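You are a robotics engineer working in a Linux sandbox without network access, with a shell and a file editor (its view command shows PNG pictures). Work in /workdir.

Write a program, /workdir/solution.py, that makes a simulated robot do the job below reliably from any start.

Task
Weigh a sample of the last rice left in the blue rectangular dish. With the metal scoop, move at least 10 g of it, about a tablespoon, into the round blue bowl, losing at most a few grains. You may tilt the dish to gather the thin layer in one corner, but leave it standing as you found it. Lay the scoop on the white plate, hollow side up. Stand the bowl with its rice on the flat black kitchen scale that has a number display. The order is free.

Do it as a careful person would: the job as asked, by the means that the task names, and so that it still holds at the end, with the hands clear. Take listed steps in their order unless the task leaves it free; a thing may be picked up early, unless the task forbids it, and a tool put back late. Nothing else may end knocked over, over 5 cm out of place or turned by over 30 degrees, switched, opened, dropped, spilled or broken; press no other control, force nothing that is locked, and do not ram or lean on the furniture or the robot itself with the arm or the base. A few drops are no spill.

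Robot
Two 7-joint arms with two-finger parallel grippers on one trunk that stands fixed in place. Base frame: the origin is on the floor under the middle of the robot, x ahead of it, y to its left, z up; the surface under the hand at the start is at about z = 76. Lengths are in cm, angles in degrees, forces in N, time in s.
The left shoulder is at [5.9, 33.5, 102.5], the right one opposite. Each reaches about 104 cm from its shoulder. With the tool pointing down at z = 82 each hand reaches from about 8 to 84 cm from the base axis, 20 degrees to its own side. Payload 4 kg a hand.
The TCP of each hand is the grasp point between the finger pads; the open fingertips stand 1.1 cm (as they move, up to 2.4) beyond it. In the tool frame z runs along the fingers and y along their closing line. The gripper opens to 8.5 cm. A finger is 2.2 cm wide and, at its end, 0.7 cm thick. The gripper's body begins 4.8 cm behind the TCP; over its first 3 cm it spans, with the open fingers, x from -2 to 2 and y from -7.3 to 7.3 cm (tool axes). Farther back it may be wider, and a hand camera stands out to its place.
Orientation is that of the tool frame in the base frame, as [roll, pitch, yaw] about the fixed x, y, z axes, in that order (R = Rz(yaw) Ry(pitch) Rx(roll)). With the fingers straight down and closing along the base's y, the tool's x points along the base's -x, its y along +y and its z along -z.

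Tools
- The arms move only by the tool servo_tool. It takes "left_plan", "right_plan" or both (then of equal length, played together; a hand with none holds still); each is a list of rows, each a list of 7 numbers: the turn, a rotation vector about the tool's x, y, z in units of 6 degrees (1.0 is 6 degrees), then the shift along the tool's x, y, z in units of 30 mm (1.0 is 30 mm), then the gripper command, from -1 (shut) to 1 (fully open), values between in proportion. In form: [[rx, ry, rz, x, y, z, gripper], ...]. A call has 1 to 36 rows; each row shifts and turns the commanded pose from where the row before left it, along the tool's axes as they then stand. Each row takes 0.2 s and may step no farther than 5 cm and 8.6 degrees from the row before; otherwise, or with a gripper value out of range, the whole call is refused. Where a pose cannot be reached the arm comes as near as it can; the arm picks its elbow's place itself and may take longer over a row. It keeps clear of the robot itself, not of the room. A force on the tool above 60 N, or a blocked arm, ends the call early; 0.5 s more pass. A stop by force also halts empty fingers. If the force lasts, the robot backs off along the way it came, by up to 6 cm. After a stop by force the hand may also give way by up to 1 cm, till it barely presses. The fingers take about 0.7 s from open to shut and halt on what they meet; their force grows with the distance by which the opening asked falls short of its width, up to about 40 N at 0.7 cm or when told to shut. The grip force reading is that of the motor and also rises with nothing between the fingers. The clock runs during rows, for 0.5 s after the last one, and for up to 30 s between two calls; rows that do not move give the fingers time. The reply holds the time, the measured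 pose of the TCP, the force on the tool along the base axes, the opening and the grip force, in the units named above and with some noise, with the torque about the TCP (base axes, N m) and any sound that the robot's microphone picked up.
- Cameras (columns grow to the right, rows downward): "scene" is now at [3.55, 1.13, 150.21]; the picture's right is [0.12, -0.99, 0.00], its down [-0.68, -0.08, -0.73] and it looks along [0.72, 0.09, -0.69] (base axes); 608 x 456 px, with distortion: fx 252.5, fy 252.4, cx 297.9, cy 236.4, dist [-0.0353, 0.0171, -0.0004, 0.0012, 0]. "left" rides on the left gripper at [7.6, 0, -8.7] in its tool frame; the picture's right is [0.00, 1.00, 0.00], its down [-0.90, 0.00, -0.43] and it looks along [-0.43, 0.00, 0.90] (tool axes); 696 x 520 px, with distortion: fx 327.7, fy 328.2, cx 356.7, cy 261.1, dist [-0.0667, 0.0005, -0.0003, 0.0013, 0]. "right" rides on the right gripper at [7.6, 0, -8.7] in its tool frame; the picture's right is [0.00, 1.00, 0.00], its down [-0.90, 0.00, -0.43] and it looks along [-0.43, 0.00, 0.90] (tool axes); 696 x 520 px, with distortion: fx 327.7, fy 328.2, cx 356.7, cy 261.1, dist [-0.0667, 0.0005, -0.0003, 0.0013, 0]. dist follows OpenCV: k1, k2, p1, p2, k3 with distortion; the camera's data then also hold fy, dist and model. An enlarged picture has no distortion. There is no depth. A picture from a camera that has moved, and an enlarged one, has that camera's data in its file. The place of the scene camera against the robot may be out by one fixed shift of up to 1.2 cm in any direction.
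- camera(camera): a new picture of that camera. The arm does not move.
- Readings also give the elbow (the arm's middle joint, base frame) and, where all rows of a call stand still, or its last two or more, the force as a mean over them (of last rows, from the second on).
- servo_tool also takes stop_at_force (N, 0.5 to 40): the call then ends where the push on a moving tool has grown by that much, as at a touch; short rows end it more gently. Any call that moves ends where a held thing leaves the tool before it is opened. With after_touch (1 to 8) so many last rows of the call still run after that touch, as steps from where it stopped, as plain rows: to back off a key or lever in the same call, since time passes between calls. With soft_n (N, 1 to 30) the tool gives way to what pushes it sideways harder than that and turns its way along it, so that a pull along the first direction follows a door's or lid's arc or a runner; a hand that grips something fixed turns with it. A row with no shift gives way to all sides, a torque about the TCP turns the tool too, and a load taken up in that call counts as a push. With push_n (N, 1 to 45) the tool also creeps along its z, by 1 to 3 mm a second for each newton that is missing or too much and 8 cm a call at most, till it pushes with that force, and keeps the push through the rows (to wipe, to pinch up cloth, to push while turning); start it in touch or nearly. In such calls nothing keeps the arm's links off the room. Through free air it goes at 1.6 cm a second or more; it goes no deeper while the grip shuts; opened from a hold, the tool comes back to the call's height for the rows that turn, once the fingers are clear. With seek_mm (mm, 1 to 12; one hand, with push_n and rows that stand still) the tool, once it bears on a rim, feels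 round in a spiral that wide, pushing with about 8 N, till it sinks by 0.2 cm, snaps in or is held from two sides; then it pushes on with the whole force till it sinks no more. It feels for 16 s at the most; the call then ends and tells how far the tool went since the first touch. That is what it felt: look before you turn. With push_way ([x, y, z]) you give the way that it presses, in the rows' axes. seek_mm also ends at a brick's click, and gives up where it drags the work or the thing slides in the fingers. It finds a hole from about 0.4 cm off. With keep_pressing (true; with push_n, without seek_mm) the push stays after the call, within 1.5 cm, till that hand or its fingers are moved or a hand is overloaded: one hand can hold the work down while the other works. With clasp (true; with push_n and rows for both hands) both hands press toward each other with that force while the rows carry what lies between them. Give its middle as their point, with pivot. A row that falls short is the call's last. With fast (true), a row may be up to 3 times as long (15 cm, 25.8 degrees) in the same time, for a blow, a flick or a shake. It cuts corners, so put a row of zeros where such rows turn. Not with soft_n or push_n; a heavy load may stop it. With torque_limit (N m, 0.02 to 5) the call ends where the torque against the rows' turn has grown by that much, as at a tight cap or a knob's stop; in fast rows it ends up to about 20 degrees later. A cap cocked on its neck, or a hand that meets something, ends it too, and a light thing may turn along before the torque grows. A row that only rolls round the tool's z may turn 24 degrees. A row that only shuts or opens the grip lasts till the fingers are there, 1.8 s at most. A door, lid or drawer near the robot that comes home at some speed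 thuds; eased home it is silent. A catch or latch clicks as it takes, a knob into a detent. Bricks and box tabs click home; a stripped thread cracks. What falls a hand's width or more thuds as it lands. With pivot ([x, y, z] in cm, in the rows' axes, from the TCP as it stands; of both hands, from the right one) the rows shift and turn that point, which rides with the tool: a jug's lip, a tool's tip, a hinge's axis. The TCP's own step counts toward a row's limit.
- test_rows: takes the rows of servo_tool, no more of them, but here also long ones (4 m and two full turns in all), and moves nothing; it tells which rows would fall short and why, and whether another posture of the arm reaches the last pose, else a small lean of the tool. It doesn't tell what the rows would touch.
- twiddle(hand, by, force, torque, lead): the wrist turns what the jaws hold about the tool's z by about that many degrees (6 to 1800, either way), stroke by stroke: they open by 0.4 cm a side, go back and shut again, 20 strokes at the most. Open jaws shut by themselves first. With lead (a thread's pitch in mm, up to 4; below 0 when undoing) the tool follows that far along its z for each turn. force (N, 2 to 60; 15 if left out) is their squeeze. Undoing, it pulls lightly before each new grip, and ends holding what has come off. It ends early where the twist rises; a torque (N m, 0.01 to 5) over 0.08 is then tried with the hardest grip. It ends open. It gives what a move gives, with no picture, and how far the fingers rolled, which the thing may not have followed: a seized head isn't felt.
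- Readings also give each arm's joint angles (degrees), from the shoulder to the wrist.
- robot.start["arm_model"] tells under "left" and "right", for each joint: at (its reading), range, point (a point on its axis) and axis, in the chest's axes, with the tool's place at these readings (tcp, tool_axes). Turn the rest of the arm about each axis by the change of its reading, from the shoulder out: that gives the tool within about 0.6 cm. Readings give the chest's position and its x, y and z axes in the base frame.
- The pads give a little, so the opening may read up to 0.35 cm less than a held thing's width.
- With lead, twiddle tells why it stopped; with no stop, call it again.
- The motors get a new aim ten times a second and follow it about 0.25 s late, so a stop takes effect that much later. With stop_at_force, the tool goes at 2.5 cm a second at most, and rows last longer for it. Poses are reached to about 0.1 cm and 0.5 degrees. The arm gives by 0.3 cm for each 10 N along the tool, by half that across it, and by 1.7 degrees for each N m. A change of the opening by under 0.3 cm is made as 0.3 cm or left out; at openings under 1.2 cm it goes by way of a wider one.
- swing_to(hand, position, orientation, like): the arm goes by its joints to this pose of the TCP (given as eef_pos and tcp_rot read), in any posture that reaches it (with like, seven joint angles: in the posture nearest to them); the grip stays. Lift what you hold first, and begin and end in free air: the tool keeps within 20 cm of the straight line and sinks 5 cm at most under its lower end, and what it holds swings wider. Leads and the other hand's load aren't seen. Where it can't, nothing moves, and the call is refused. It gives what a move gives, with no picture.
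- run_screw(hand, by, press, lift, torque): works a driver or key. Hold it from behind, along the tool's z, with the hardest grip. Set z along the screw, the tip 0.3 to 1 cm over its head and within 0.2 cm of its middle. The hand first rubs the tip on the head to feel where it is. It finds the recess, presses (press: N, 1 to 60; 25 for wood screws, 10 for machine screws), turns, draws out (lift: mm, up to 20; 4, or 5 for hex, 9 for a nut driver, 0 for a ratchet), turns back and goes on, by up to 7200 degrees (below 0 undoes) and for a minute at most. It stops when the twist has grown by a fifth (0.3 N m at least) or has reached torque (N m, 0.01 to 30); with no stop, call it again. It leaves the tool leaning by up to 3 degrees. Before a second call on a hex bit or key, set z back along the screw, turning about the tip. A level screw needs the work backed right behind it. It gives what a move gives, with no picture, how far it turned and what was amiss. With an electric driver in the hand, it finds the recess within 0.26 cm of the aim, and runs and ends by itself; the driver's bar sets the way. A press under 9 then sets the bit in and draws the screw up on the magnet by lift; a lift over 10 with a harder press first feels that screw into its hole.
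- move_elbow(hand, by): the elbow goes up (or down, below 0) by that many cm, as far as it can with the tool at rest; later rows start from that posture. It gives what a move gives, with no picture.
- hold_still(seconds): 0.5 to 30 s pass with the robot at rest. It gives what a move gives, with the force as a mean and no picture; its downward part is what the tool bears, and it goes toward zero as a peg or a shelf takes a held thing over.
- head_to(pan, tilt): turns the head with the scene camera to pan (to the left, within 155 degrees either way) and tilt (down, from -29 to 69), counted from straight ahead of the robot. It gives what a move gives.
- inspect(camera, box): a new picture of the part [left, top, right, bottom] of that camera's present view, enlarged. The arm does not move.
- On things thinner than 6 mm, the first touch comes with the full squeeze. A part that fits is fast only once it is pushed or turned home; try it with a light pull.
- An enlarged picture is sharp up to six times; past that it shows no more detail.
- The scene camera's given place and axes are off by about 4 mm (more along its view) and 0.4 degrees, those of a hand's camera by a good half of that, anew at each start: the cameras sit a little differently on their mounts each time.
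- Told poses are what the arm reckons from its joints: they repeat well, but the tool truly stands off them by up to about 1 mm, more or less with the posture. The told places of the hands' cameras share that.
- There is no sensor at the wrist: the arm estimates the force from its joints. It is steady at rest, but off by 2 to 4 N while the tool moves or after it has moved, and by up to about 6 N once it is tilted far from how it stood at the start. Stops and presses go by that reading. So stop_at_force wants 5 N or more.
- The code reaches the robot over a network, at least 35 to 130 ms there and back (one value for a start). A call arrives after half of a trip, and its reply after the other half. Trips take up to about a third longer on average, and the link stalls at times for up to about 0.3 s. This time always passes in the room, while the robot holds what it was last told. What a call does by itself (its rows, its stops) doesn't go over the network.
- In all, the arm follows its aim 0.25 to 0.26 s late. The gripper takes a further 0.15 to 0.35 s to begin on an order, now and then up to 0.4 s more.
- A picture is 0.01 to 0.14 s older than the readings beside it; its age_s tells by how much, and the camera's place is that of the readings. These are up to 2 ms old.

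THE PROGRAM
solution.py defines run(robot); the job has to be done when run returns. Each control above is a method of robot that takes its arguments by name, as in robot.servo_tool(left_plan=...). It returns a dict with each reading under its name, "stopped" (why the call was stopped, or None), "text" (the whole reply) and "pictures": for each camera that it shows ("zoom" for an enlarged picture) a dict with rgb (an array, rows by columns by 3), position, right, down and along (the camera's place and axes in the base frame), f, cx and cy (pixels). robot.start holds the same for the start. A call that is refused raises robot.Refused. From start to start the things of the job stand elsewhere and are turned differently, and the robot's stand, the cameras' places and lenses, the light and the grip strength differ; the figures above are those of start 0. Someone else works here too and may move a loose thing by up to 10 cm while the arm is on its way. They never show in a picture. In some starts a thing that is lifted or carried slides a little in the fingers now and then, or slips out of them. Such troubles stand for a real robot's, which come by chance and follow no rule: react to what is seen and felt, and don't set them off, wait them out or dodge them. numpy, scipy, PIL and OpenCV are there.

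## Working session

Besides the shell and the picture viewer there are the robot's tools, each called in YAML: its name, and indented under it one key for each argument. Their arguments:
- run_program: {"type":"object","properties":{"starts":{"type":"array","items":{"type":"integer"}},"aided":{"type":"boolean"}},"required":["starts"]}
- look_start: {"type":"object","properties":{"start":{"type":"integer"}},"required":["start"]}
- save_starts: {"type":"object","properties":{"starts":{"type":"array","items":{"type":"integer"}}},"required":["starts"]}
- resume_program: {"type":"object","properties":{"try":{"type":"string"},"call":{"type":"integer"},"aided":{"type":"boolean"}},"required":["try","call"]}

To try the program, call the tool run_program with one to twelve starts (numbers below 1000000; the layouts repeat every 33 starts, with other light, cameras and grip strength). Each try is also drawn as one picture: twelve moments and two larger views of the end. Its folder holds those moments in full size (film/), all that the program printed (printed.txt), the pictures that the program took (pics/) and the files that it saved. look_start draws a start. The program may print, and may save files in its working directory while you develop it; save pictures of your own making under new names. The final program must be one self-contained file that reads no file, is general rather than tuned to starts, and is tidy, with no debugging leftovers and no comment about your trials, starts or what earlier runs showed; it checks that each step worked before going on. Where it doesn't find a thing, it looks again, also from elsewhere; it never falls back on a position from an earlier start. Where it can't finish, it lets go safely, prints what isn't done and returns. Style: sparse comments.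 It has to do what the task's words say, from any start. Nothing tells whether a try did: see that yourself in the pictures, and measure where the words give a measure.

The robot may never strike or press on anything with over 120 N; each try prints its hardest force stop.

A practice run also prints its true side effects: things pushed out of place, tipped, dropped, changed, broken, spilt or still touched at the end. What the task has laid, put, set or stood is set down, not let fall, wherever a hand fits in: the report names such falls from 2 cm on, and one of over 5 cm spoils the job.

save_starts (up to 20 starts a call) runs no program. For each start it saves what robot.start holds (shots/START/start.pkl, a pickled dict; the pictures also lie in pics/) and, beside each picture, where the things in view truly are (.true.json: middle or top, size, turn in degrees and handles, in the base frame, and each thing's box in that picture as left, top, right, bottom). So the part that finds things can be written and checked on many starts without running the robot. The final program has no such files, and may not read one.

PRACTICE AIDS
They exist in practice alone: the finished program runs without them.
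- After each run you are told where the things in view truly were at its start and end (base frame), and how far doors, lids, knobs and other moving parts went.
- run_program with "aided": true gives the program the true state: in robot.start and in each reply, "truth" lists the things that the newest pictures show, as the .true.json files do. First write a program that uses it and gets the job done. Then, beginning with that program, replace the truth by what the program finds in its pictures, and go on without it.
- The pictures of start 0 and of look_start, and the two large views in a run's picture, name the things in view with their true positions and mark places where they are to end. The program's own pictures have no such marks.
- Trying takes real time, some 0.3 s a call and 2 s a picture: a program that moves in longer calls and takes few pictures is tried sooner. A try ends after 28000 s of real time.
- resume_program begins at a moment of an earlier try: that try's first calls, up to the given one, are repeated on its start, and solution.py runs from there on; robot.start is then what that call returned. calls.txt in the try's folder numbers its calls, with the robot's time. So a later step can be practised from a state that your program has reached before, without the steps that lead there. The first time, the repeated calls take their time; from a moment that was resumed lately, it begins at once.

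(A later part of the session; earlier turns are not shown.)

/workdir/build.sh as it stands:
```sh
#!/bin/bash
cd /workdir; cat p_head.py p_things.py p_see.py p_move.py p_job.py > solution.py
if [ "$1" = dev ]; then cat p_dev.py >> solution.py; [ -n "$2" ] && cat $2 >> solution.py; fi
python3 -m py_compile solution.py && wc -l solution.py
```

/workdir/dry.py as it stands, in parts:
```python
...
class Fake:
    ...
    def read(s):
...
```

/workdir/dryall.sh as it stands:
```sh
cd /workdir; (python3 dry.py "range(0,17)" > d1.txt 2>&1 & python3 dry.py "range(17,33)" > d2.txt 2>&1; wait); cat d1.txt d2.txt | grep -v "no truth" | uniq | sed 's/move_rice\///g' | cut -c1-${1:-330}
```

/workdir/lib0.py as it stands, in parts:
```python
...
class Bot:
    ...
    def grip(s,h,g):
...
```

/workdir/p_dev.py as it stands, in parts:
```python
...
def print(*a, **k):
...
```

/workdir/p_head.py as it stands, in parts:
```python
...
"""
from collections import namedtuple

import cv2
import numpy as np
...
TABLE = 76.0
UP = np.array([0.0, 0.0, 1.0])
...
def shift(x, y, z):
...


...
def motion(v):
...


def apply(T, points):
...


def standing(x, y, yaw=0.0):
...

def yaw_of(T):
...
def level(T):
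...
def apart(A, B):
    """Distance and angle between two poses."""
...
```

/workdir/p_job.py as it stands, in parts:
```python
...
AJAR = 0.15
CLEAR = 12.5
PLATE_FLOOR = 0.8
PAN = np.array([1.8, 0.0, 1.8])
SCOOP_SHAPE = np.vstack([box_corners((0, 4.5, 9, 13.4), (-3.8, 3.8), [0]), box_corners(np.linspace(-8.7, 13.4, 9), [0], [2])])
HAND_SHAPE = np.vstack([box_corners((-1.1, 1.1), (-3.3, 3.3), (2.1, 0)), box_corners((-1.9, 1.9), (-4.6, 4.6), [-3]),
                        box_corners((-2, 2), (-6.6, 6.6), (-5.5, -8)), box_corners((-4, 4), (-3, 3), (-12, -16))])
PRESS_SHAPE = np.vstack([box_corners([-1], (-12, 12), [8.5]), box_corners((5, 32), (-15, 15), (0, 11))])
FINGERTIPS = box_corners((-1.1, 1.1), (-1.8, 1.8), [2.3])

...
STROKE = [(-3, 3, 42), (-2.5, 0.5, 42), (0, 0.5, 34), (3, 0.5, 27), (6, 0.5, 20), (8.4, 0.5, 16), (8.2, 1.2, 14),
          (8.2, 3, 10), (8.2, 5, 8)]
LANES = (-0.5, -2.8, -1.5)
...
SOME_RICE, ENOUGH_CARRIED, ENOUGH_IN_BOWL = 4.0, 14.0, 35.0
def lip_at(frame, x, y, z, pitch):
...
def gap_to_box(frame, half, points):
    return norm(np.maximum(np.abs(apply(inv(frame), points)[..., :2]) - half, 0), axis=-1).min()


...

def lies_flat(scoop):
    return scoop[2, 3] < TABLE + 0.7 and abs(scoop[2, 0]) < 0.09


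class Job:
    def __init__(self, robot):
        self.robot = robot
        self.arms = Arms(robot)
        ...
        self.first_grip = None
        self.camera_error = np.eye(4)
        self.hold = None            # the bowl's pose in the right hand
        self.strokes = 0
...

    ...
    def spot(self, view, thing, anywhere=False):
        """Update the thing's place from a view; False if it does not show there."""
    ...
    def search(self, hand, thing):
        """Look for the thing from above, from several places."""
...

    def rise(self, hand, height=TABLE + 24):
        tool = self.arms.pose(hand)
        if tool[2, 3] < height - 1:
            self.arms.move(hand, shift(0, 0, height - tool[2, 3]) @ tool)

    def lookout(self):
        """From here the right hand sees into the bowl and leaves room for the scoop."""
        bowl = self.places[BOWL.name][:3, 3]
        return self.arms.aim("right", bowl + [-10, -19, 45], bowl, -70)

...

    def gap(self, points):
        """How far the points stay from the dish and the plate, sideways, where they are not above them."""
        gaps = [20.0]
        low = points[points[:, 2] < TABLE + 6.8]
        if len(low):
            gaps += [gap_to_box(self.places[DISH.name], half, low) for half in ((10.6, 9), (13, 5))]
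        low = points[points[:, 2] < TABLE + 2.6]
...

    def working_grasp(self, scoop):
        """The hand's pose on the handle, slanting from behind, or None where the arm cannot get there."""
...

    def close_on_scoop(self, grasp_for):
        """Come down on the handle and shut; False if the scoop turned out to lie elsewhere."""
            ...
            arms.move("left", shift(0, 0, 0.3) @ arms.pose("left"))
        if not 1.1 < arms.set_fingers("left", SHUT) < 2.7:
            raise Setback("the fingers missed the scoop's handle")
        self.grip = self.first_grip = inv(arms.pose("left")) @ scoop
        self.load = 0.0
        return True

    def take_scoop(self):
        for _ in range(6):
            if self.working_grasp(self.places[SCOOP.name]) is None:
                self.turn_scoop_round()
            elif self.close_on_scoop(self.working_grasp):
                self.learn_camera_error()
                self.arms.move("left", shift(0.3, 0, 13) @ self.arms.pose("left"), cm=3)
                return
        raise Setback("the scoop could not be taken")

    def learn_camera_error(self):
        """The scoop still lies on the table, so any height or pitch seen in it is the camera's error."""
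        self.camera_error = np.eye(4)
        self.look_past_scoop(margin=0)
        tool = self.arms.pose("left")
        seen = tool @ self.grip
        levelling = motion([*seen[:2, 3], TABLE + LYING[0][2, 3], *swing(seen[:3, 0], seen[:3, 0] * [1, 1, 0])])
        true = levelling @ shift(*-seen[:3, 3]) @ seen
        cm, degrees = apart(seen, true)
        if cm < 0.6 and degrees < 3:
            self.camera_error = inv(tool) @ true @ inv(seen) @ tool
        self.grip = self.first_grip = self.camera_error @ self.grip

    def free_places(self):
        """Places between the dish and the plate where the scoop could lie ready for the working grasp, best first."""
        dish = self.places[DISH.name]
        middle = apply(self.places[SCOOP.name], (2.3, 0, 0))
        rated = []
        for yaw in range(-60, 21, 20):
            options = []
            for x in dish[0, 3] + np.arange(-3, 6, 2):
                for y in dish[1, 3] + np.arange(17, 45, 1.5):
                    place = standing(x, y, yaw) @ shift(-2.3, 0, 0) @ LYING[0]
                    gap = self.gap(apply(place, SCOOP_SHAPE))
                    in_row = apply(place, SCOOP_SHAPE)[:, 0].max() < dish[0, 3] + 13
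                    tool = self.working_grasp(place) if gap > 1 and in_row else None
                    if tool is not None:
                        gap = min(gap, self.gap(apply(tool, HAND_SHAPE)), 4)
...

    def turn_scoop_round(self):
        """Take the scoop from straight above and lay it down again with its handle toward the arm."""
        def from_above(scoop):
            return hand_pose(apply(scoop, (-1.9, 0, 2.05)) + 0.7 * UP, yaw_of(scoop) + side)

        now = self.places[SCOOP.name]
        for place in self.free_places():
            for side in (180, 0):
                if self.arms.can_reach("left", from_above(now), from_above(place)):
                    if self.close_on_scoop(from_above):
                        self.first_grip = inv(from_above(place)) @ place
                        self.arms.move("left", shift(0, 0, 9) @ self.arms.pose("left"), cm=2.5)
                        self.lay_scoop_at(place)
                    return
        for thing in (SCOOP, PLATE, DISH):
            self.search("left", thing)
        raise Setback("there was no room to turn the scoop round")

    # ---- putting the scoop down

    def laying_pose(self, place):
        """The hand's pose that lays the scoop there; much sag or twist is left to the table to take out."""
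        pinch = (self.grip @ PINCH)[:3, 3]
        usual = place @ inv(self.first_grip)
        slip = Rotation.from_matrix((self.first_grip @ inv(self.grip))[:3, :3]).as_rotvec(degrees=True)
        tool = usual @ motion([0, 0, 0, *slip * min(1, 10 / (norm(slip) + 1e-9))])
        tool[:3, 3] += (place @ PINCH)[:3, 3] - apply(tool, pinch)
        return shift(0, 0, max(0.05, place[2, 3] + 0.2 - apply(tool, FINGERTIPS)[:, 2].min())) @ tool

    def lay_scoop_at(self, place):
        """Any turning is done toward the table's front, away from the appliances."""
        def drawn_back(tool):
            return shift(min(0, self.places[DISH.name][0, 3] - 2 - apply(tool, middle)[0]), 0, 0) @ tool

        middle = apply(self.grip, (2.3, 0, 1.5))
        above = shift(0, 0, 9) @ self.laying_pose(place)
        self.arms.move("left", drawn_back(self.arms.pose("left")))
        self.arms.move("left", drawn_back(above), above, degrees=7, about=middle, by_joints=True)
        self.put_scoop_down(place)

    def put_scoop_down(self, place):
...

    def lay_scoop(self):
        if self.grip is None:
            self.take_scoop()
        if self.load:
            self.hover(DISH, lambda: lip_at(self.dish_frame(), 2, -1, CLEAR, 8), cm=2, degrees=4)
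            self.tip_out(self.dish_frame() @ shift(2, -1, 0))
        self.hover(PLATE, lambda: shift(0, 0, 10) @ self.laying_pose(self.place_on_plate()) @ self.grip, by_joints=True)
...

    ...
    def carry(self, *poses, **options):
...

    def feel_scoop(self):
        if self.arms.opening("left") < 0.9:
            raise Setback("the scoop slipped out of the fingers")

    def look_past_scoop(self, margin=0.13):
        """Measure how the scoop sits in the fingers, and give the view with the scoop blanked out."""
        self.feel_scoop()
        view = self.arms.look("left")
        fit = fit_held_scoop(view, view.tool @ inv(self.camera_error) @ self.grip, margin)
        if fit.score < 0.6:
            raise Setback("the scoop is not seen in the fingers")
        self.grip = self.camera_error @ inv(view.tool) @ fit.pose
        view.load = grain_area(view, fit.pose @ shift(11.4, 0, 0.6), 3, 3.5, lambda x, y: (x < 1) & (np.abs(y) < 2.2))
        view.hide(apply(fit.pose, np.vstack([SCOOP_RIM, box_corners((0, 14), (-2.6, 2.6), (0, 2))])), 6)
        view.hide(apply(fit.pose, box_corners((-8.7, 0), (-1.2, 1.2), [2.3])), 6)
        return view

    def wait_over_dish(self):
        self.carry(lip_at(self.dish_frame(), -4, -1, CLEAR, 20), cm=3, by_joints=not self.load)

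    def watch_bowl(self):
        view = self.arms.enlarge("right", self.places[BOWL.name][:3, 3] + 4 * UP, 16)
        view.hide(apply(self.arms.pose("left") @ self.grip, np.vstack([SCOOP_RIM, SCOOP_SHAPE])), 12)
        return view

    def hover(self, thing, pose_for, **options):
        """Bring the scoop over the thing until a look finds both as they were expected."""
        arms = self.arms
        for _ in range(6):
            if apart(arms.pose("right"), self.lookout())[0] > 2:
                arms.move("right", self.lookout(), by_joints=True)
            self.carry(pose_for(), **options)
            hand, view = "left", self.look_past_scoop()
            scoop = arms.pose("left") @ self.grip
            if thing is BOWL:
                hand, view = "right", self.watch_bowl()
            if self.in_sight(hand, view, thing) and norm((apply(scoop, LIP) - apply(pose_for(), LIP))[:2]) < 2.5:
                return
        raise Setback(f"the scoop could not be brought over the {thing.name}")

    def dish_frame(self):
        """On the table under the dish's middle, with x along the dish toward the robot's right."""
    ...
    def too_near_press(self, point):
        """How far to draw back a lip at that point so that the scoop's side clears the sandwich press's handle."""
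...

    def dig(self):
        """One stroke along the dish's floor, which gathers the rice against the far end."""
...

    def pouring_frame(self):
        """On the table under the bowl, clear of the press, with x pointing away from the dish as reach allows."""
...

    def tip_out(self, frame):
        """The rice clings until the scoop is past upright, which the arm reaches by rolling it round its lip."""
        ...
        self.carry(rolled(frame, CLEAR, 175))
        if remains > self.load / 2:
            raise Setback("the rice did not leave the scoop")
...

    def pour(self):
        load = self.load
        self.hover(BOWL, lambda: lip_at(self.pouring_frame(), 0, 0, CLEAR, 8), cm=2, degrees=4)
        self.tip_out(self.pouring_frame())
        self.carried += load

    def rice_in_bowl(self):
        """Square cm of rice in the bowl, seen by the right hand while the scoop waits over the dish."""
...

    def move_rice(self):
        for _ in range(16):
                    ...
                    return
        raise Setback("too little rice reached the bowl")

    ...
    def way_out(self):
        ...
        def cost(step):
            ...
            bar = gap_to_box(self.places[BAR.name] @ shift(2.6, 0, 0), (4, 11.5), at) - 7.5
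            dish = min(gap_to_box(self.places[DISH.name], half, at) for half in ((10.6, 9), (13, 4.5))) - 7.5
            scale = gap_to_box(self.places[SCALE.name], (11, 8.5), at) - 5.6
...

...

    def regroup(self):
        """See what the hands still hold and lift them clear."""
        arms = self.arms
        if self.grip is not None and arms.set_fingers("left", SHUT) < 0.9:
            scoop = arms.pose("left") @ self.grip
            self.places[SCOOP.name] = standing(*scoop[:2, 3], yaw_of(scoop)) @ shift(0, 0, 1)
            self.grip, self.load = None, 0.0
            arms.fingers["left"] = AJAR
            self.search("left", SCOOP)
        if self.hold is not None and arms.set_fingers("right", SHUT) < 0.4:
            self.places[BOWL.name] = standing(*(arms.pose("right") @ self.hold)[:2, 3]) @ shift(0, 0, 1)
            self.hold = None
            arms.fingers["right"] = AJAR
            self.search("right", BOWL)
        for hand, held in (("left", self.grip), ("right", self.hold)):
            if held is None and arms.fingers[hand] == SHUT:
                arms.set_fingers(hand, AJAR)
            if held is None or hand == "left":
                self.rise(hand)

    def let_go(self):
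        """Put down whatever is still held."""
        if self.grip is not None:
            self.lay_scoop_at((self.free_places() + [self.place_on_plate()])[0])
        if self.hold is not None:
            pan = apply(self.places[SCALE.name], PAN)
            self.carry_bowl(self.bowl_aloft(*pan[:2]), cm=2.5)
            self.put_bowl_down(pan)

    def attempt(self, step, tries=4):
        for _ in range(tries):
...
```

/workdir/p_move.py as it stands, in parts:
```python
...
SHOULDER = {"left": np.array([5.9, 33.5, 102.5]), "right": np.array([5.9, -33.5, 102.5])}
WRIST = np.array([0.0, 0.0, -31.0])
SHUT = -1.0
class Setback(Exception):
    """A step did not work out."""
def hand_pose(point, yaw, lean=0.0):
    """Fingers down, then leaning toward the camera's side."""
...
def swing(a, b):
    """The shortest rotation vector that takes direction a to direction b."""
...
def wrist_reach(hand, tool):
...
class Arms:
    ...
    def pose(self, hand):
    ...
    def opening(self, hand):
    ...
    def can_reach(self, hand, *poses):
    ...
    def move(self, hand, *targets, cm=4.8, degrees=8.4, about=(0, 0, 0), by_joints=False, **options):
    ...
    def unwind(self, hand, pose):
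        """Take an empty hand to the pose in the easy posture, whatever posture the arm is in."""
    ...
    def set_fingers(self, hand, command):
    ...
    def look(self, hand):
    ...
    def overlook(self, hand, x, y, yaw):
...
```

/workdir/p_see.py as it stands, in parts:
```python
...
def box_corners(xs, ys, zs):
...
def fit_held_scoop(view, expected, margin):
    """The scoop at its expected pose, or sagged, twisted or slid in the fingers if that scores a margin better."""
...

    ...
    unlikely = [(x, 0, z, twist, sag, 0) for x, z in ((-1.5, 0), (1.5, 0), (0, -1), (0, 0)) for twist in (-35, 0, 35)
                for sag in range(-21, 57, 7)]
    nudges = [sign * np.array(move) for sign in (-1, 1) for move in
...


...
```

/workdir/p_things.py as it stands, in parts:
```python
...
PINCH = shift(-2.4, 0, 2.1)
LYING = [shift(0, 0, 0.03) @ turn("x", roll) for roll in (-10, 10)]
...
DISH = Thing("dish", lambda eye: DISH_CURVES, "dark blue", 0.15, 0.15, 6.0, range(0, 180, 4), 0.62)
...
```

View /workdir/v/a.png

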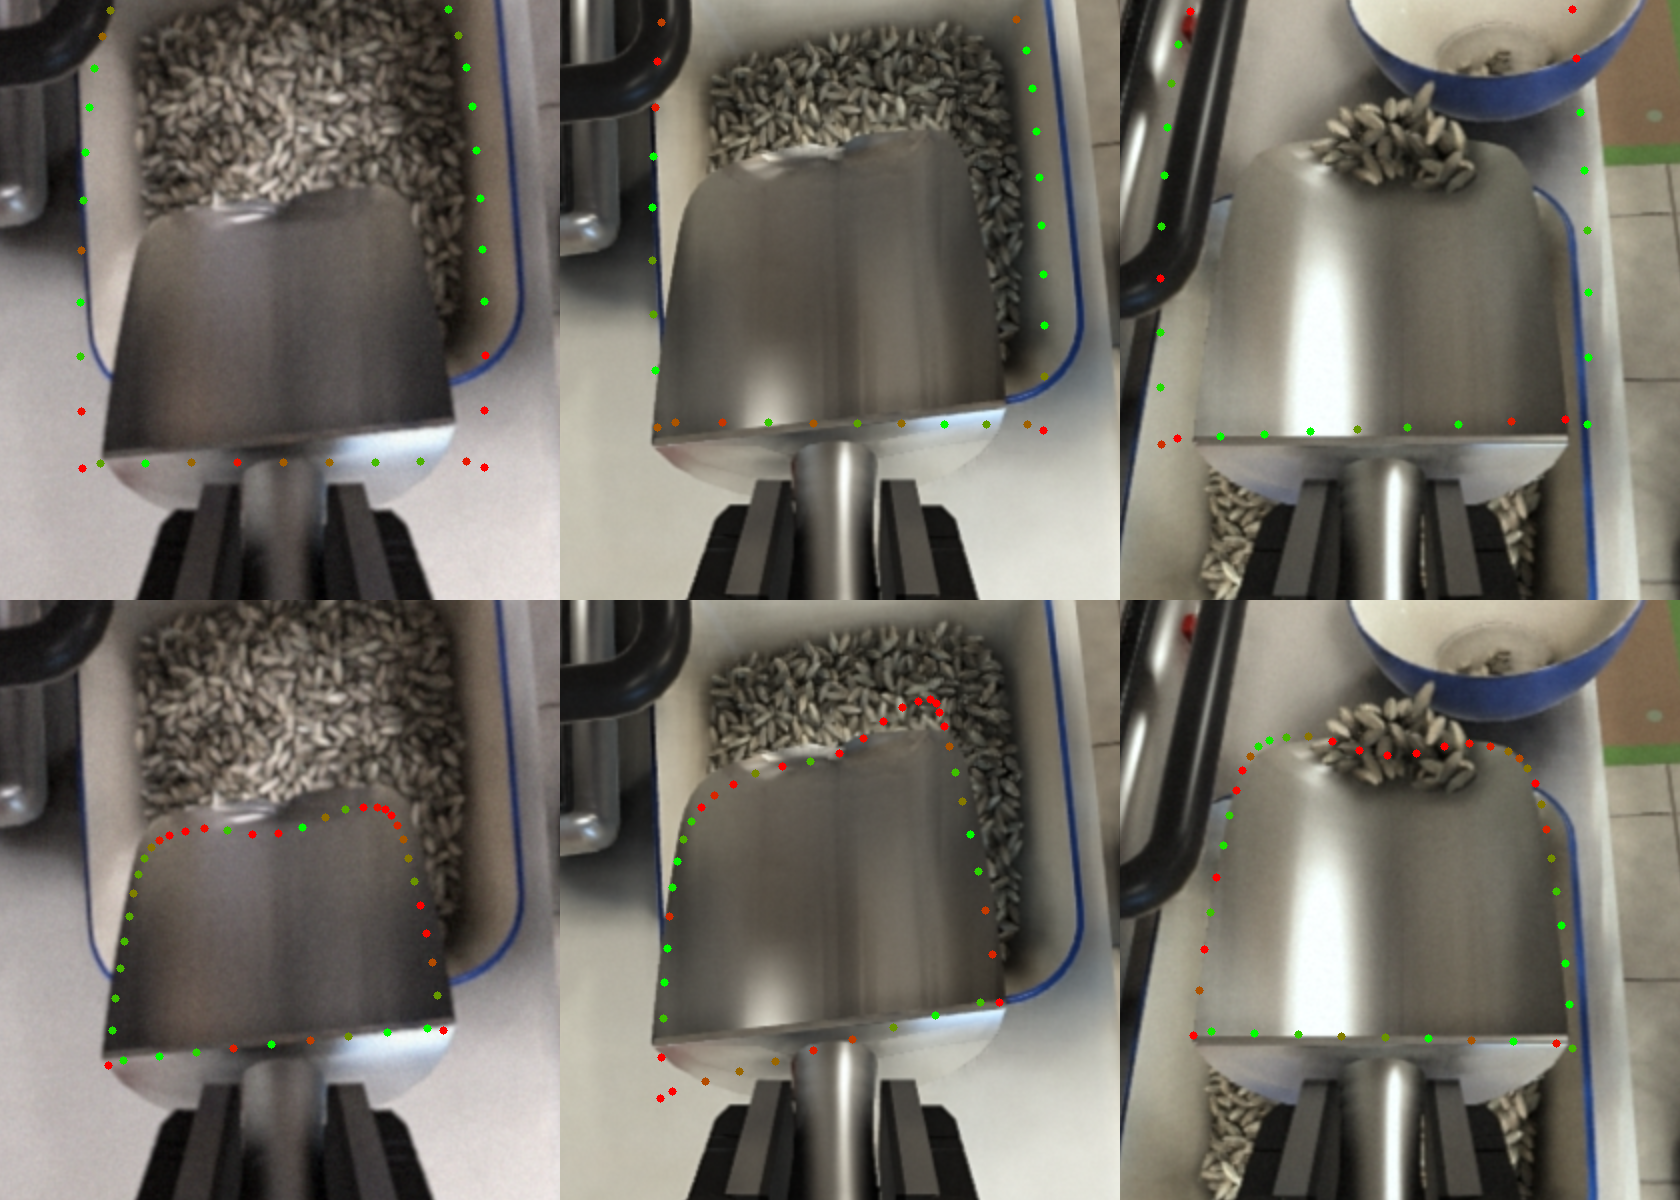

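```bash
cd /workdir && cat > ed1.py <<'EOF'
def sub(f,a,b):
    s=open(f).read(); assert s.count(a)==1,(f,a,s.count(a)); open(f,'w').write(s.replace(a,b))
def between(f,a,b,new):
    s=open(f).read(); assert s.count(a)==1 and s.count(b)>=1,(a,b); i=s.index(a); j=s.index(b,i); open(f,'w').write(s[:i]+new+s[j:])
EOF
python3 - <<'EOF'
exec(open('/workdir/ed1.py').read())
J='p_job.py'
sub(J,'''box_corners((-2, 2), (-6.6, 6.6), (-5.5, -8)), box_corners((-4, 4), (-3, 3), (-12, -16))])''',
'''box_corners((-2, 2), (-6.6, 6.6), (-5.5, -8)), box_corners((-4, 4), (-3, 3), (-12, -16)),
                        box_corners([9.5], (-2.5, 2.5), [-9])])''')
sub(J,'''def lies_flat(scoop):
    return scoop[2, 3] < TABLE + 0.7 and abs(scoop[2, 0]) < 0.09
''','''def pitch_of(scoop):
    return -np.degrees(np.arcsin(scoop[2, 0]))


def on_table(scoop):
    return scoop[2, 3] < TABLE + 0.4


def top_grasp(scoop, side=180):
    return hand_pose(apply(scoop, (-1.9, 0, 2.05)) + 0.7 * UP, yaw_of(scoop) + side)
''')
between(J,'    def gap(self, points):','        low = points[points[:, 2] < TABLE + 6.8]','''    def behind_row(self, points):
        """How far the points reach past the row of dishes, toward the tall appliances at the back."""
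        return points[:, 0].max() - self.places[DISH.name][0, 3] - 15

    def gap(self, points):
        """How far the points stay from the dish and the plate, sideways, where they are not above them."""
        gaps = [20.0]
''')
sub(J,'''            gaps += [gap_to_box(self.places[DISH.name], half, low) for half in ((10.6, 9), (13, 5))]''',
'''            gaps += [gap_to_box(self.places[DISH.name], half, low) for half in DISH_BOXES]''')
sub(J,'''for half in ((10.6, 9), (13, 4.5))) - 7.5''','''for half in DISH_BOXES) - 7.5''')
sub(J,'''FINGERTIPS = ''','''DISH_BOXES = ((10.6, 9), (13, 4.8))
FINGERTIPS = ''')
sub(J,'''    return norm(np.maximum(np.abs(apply(inv(frame), points)[..., :2]) - half, 0), axis=-1).min()''',
'''    """The least distance of the points from a rectangle, below 0 inside it."""
    outside = np.abs(apply(inv(frame), points)[..., :2]) - half
    return (norm(np.maximum(outside, 0), axis=-1) + np.minimum(outside.max(-1), 0)).min()''')
between(J,'    def working_grasp(self, scoop):','    def close_on_scoop','''    def room(self, scoop, tool):
        """The clearance for the hand to come down on a scoop on the table and to lift it."""
        hand = apply(tool, HAND_SHAPE)
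        return min(self.gap(hand), -self.behind_row(hand), self.gap(apply(scoop, SCOOP_SHAPE)) + 0.7)

    def working_grasp(self, scoop):
        """The hand's pose on the handle, slanting from behind, or None where the arm cannot get there."""
        for lean in range(52, 43, -1):
            tool = hand_pose((scoop @ PINCH)[:3, 3], yaw_of(scoop) + 180, lean - pitch_of(scoop)) @ shift(0, 0, -0.8)
            if wrist_reach("left", tool) > 25.3:
                free = self.room(scoop, tool) > 0.3 if on_table(scoop) else pitch_of(scoop) > 8
                return tool if free and -115 < yaw_of(scoop) < 70 and wrist_reach("left", tool) < 66 else None
        return None

''')
between(J,'    def take_scoop(self):','    def free_places','''    def take_scoop(self):
        for _ in range(8):
            if self.working_grasp(self.places[SCOOP.name]) is None:
                self.turn_scoop_round()
            elif self.close_on_scoop(self.working_grasp):
                self.check_fresh_grip()
                self.lift_scoop(13)
                return
        raise Setback("the scoop could not be taken")

    def lift_scoop(self, height):
        tool = self.arms.pose("left")
        back = max(-0.3, self.behind_row(apply(tool @ self.grip, SCOOP_SHAPE)))
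        self.arms.move("left", shift(-back, 0, height) @ tool, cm=2.8)

    def check_fresh_grip(self):
        """While the scoop still lies on the table, any height or pitch seen in it is the camera's error."""
        tool = self.arms.pose("left")
        self.look_past_scoop(margin=0)
        if self.loose() or apart(self.grip @ PINCH, self.first_grip @ PINCH)[0] > 1.3:
            self.grip = None
            raise Setback("the fingers did not get a good grip on the scoop")
        if on_table(self.places[SCOOP.name]):
            seen = tool @ inv(self.camera_error) @ self.grip
            levelling = motion([*seen[:2, 3], TABLE + LYING[0][2, 3], *swing(seen[:3, 0], seen[:3, 0] * [1, 1, 0])])
            true = levelling @ shift(*-seen[:3, 3]) @ seen
            cm, degrees = apart(seen, true)
            if cm < 0.6 and degrees < 3:
                self.camera_error = inv(tool) @ true @ inv(seen) @ tool
                self.grip = inv(tool) @ true
        self.first_grip = self.grip

''')
sub(J,'''                    gap = self.gap(apply(place, SCOOP_SHAPE))
                    in_row = apply(place, SCOOP_SHAPE)[:, 0].max() < dish[0, 3] + 13
                    tool = self.working_grasp(place) if gap > 1 and in_row else None
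''','''                    shape = apply(place, SCOOP_SHAPE)
                    gap = self.gap(shape)
                    tool = self.working_grasp(place) if gap > 1 and self.behind_row(shape) < -2 else None
''')
between(J,'    def turn_scoop_round(self):','    # ---- putting the scoop down','''    def turn_scoop_round(self):
        """Take the scoop from straight above and lay it down again with its handle toward the arm."""
        now = self.places[SCOOP.name]
        sides = [side for side in (180, 0) if not on_table(now) or self.room(now, top_grasp(now, side)) > 0.3]
        for place in self.free_places():
            for side in sides:
                if self.arms.can_reach("left", top_grasp(now, side), top_grasp(place, side)):
                    if self.close_on_scoop(lambda scoop: top_grasp(scoop, side)):
                        self.first_grip = inv(top_grasp(place, side)) @ place
                        self.lift_scoop(9)
                        self.lay_scoop_at(place)
                    return
        if on_table(now) and len(sides) < 2:
            self.slide_scoop_clear()
        else:
            for thing in (SCOOP, PLATE, DISH):
                self.search("left", thing)
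            raise Setback("there was no room to turn the scoop round")

    def slide_scoop_clear(self):
        """Press the fingertips into the scoop's hollow and slide it to where there is room round its handle."""
        def cost(step):
            moved = shift(*step) @ scoop
            overhang = self.places[DISH.name][0, 3] - 5 - apply(moved, (4, 0, 0))[0]
            return norm(step) + 10 * max(0, 2.5 - self.room(moved, top_grasp(moved))) + 10 * max(0, overhang)

        scoop = self.places[SCOOP.name]
        self.slide_scoop(min((np.array([x, y, 0]) for x in range(-9, 10) for y in range(-9, 10) if x or y), key=cost))

    def slide_scoop(self, step):
        arms = self.arms
        scoop = self.places[SCOOP.name]
        point = apply(level(scoop), (5.5, 0, 2.2)) + 0.5 * step / norm(step)
        tool = max((hand_pose(point, yaw_of(scoop) + side) for side in (90, -90)),
                   key=lambda pose: (arms.can_reach("left", pose), -self.behind_row(apply(pose, HAND_SHAPE))))
        arms.fingers["left"] = AJAR
        self.rise("left", TABLE + 16)
        arms.move("left", shift(0, 0, 14) @ tool, shift(0, 0, 7) @ tool, by_joints=True)
        arms.move("left", shift(0, 0, 1.5) @ tool, tool, cm=1.5, stop_at_force=8)
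        arms.move("left", shift(*step) @ arms.pose("left"), cm=0.6, push_n=8)
        self.places[SCOOP.name] = shift(*step) @ scoop
        self.search("left", SCOOP)

''')
between(J,'    def feel_scoop(self):','        view.load =','''    def feel_scoop(self):
        if self.arms.opening("left") < 0.9:
            raise Setback("the scoop slipped out of the fingers")

    def loose(self):
        """The handle tapers, so the fingers close further as it slides toward their edge."""
        return self.arms.opening("left") < FIRM or self.unseen or apart(self.grip, self.first_grip)[1] > 27

    def reseat(self):
        """Rest the scoop in the dish, its handle on the rim, and take a fresh grip."""
        def rest():
            return lip_at(self.dish_frame(), 7.6, self.lane(LANES[0]), 0.5, 13)

        arms = self.arms
        self.rise("left", TABLE + 22)
        arms.move("left", shift(0, 0, 15) @ self.laying_pose(rest()), cm=2.5, degrees=6, by_joints=not self.load)
        self.spot(self.look_past_scoop(), DISH)
        tool = self.laying_pose(rest())
        arms.move("left", shift(0, 0, 15) @ tool, shift(0, 0, 8) @ tool, cm=2.5)
        arms.move("left", tool, cm=0.8, stop_at_force=8)
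        arms.set_fingers("left", -0.2)
        self.grip, self.places[SCOOP.name] = None, rest()
        arms.move("left", self.working_grasp(rest()), cm=0.6, degrees=4, stop_at_force=8)
        self.shut_on_handle()
        self.check_fresh_grip()
        self.lift_scoop(CLEAR)
        self.check_load()

    def look_past_scoop(self, margin=0.13):
        """Measure how the scoop sits in the fingers, and give the view with the scoop blanked out."""
        self.feel_scoop()
        view = self.arms.look("left")
        fit = fit_held_scoop(view, view.tool @ inv(self.camera_error) @ self.grip, margin)
        self.unseen = fit.score < 0.6
        if not self.unseen:
            self.grip = self.camera_error @ inv(view.tool) @ fit.pose
''')
sub(J,'''        if not 1.1 < arms.set_fingers("left", SHUT) < 2.7:
            raise Setback("the fingers missed the scoop's handle")
        self.grip = self.first_grip = inv(arms.pose("left")) @ scoop
        self.load = 0.0
        return True
''','''        self.shut_on_handle()
        return True

    def shut_on_handle(self):
        if not 1.1 < self.arms.set_fingers("left", SHUT) < 2.7:
            raise Setback("the fingers missed the scoop's handle")
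        self.grip = self.first_grip = inv(self.arms.pose("left")) @ self.places[SCOOP.name]
''')
sub(J,'''        self.camera_error = np.eye(4)
        self.hold''','''        self.unseen = False         # the last look could not tell how the scoop sits
        self.camera_error = np.eye(4)
        self.hold''')
sub(J,'CLEAR = 12.5\n','FIRM = 1.83\nCLEAR = 12.5\n')
sub(J,'''        """Bring the scoop over the thing until a look finds both as they were expected."""''','''        """Bring the scoop over the thing until a look finds both as they were expected, or the grip loose."""''')
sub(J,'''            if thing is BOWL:
                hand, view = "right", self.watch_bowl()''','''            if self.loose() and thing is not PLATE:
                return False
            if thing is BOWL:
                hand, view = "right", self.watch_bowl()''')
sub(J,'''[:2]) < 2.5:
                return
''','''[:2]) < 2.5:
                return True
''')
between(J,'    def dig(self):','    def pouring_frame','''    def lane(self, wanted):
        return min(wanted, -self.too_near_press(self.places[DISH.name][:3, 3]))

    def dig(self):
        """One stroke along the dish's floor, which gathers the rice against the far end."""
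        lane = LANES[self.strokes % len(LANES)]
        if self.hover(DISH, lambda: lip_at(self.dish_frame(), 0, lane, CLEAR, 24), by_joints=True):
            self.strokes += 1
            path = [lip_at(self.dish_frame(), x, self.lane(lane), z, pitch) for x, z, pitch in STROKE]
            self.carry(path[0], cm=2.5)
            self.carry(*path[1:], cm=0.8, degrees=3)
            self.carry(lip_at(self.dish_frame(), 7.5, self.lane(lane), CLEAR, 8), cm=1.5)
            self.check_load()

    def check_load(self):
        load = self.look_past_scoop().load
        self.load = load if load >= SOME_RICE else 0.0

''')
between(J,'    def pour(self):','    def rice_in_bowl','''    def pour(self):
        load = self.load
        if self.hover(BOWL, lambda: lip_at(self.pouring_frame(), 0, 0, CLEAR, 8), cm=2, degrees=4):
            self.tip_out(self.pouring_frame())
            self.carried += load

''')
between(J,'    def move_rice(self):','        raise Setback("too little','''    def hold_scoop_firmly(self):
        if self.grip is None:
            self.take_scoop()
        if self.loose():
            self.reseat()

    def move_rice(self):
        for _ in range(24):
            self.hold_scoop_firmly()
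            if self.load:
                self.pour()
                if not self.load and self.carried > ENOUGH_CARRIED and self.rice_in_bowl() > ENOUGH_IN_BOWL:
                    return
            elif self.strokes < 8:
                self.dig()
''')
sub(J,'''    def lay_scoop(self):
        if self.grip is None:
            self.take_scoop()
        if self.load:
            self.hover(DISH, lambda: lip_at(self.dish_frame(), 2, -1, CLEAR, 8), cm=2, degrees=4)
''','''    def lay_scoop(self):
        self.hold_scoop_firmly()
        if self.load:
            self.hover(DISH, lambda: lip_at(self.dish_frame(), 2, -1, CLEAR, 8), cm=2, degrees=4)
''')
between(J,'    def rise(self, hand','    def lookout','''    def rise(self, hand, height=TABLE + 24):
        """Straight up, and toward the shoulder where the arm is stretched out."""
        tool = self.arms.pose(hand)
        if tool[2, 3] < height - 1:
            up = shift(0, 0, height - tool[2, 3]) @ tool
            arm = apply(up, WRIST) - SHOULDER[hand]
            self.arms.move(hand, shift(*min(0, 71 / norm(arm) - 1) * arm[:2], 0) @ up)

''')
between(J,'    def regroup(self):','    def let_go','''    def regroup(self):
        """See what the hands still hold, lift them clear, and look for what they have lost."""
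        arms = self.arms
        lost = []
        if self.grip is not None and arms.set_fingers("left", SHUT) < 0.9:
            scoop = arms.pose("left") @ self.grip
            self.places[SCOOP.name] = standing(*scoop[:2, 3], yaw_of(scoop)) @ shift(0, 0, 1)
            self.grip, self.load = None, 0.0
            lost.append(("left", SCOOP))
        if self.hold is not None and arms.set_fingers("right", SHUT) < 0.4:
            self.places[BOWL.name] = standing(*(arms.pose("right") @ self.hold)[:2, 3]) @ shift(0, 0, 1)
            self.hold = None
            lost.append(("right", BOWL))
        for hand, held in (("left", self.grip), ("right", self.hold)):
            if held is None:
                if arms.fingers[hand] < AJAR:
                    arms.set_fingers(hand, AJAR)
                self.withdraw(hand)
        if self.grip is not None:
            self.rise("left")
        for hand, thing in lost:
            self.search(hand, thing)

    def withdraw(self, hand):
        """Take an empty hand up and to its own side, out of any awkward posture."""
        with suppress(Setback):
            self.rise(hand)
        self.arms.unwind(hand, self.arms.overlook(hand, 62, SHOULDER[hand][1], 100 if hand == "left" else -70))

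''')
sub('p_head.py','from collections import namedtuple\n','from collections import namedtuple\nfrom contextlib import suppress\n')
sub('p_see.py','''for sag in range(-21, 57, 7)]''','''for sag in range(-21, 36, 7)]''')
EOF
./build.sh && timeout 560 bash dryall.sh 2>&1 | grep -v '^==' | sort | uniq -c | sort -rn | head -40
```

```text
1277 solution.py
     12    t=95 
      5    t=94 
      2    t=97 
      2    t=96 
      1    t=99 pour/tip_out scoop-bar 1.1; pour/tip_out bend 8.4
      1    t=96 pour/tip_out j5 left 66.6
      1    t=120 take_scoop/close_on_scoop j5 left 42.2; take_scoop/close_on_scoop j7 left 0.5; close_on_scoop/shut_on_handle j5 left 42.2; close_on_scoop/shut_on_handle j7 left 0.5; take_scoop/lift_scoop j5 left 44.7; dig/hover j5 left 73.0
      1    t=116 lay_scoop/put_scoop_down j5 left 66.5
      1    t=112 turn_scoop_round/close_on_scoop j7 left 0.0; close_on_scoop/shut_on_handle j7 left 0.1; turn_scoop_round/lift_scoop j7 left 0.5; turn_scoop_round/lay_scoop_at j7 left 0.9; take_scoop/close_on_scoop j5 left 42.0; take_scoop/close_on_scoop j7 left 0.1; close_on_scoop/shut_on_handle j5 left 42.0; take_scoop/lift_scoop j5 l
      1    t=111 take_scoop/close_on_scoop j7 left 0.7; take_scoop/close_on_scoop j5 left 71.5; close_on_scoop/shut_on_handle j5 left 71.5; close_on_scoop/shut_on_handle j7 left 0.7; take_scoop/lift_scoop j5 left 74.4; lay_scoop/put_scoop_down j5 left 68.5
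      1    t=111 take_scoop/close_on_scoop j5 left 65.2; take_scoop/close_on_scoop j7 left 0.8; close_on_scoop/shut_on_handle j5 left 65.2; close_on_scoop/shut_on_handle j7 left 0.8; take_scoop/lift_scoop j5 left 68.2
      1    t=110 lay_scoop/put_scoop_down j5 left 73.7
      1    t=110 
      1    t=108 lay_scoop/put_scoop_down j5 left 70.9
      1    t=102 lay_scoop/hover bend 8.4; search/view_from_above bend 1.8
      1    t=100 pour/tip_out j5 left 26.1; lay_scoop/hover j5 left 65.2; lay_scoop/put_scoop_down j5 left 50.0
```

```bash
cd /workdir && python3 - <<'EOF'
exec(open('/workdir/ed1.py').read())
J='p_job.py'
sub(J,'''def top_grasp(scoop, side=180):''','''def slanting_grasp(scoop, lean=52):
    return hand_pose((scoop @ PINCH)[:3, 3], yaw_of(scoop) + 180, lean - pitch_of(scoop)) @ shift(0, 0, -0.8)


def top_grasp(scoop, side=180):''')
sub(J,'''            tool = hand_pose((scoop @ PINCH)[:3, 3], yaw_of(scoop) + 180, lean - pitch_of(scoop)) @ shift(0, 0, -0.8)
''','''            tool = slanting_grasp(scoop, lean)
''')
sub(J,'self.working_grasp(rest())','slanting_grasp(rest())')
sub(J,'''        return self.arms.opening("left") < FIRM or self.unseen or apart(self.grip, self.first_grip)[1] > 27''',
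'''        sag = norm(swing(self.first_grip[:3, 0], self.grip[:3, 0]))
        return self.arms.opening("left") < FIRM or sag > 25 or self.unseen''')
sub(J,'''    def check_load(self):
        load = self.look_past_scoop().load
        self.load = load if load >= SOME_RICE else 0.0

''','')
s=open(J).read().replace('self.check_load()','self.load = self.look_past_scoop().load').replace('by_joints=not self.load','by_joints=self.load < 1'); open(J,'w').write(s)
sub(J,'if remains > self.load / 2:','if remains > max(self.load / 2, 2):')
sub(J,'''            if self.load:
                self.pour()
                if not self.load and self.carried > ENOUGH_CARRIED and self.rice_in_bowl() > ENOUGH_IN_BOWL:
                    return
''','''            if self.load >= SOME_RICE:
                if self.pour() and self.carried > ENOUGH_CARRIED and self.rice_in_bowl() > ENOUGH_IN_BOWL:
                    return
''')
sub(J,'''        if self.hover(BOWL, lambda: lip_at(self.pouring_frame(), 0, 0, CLEAR, 8), cm=2, degrees=4):
            self.tip_out(self.pouring_frame())
            self.carried += load
''','''        if not self.hover(BOWL, lambda: lip_at(self.pouring_frame(), 0, 0, CLEAR, 8), cm=2, degrees=4):
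            return False
        self.tip_out(self.pouring_frame())
        self.carried += load
        return True
''')
sub(J,'''        if self.load:
            self.hover(DISH''','''        if self.load > 1:
            self.hover(DISH''')
sub(J,'''                self.lift_scoop(13)
''','''                self.lift_scoop(13)
''')
EOF
cat > x1.py <<'EOF'

import os as _os
_S = int(_os.getcwd().split('start')[-1]) if 'start' in _os.getcwd() else -1
print('cwd', _os.getcwd())
_survey, _dig = Job.survey, Job.dig
def _sv(self):
    _survey(self)
    sc = self.places[SCOOP.name]; yaw = yaw_of(sc); plate = self.places[PLATE.name][:3, 3]
    step = (7.5, -3, 0) if abs(yaw) > 150 else (0, 5, 0) if plate[1] - sc[1, 3] < 21 else (2, -5, 0)
    print('EXPERIMENT slide', step)
    self.slide_scoop(np.array(step, float))
def _dg(self):
    _dig(self)
    if self.strokes == 1 and not hasattr(self, 'x1'):
        self.x1 = 1; print('EXPERIMENT reseat'); self.reseat()
    elif self.strokes == 2 and not hasattr(self, 'x2'):
        self.x2 = 1; print('EXPERIMENT drop')
        self.carry(lip_at(self.dish_frame(), 7.6, self.lane(-0.5), 4, 13), cm=2)
        self.arms.set_fingers("left", -0.3); self.arms.fingers["left"] = SHUT
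        self.arms.move("left", shift(0, 0, 6) @ self.arms.pose("left"))
        raise Setback('dropped on purpose')
Job.survey, Job.dig = _sv, _dg
EOF
./build.sh dev x1.py
```

```text
1369 solution.py
```

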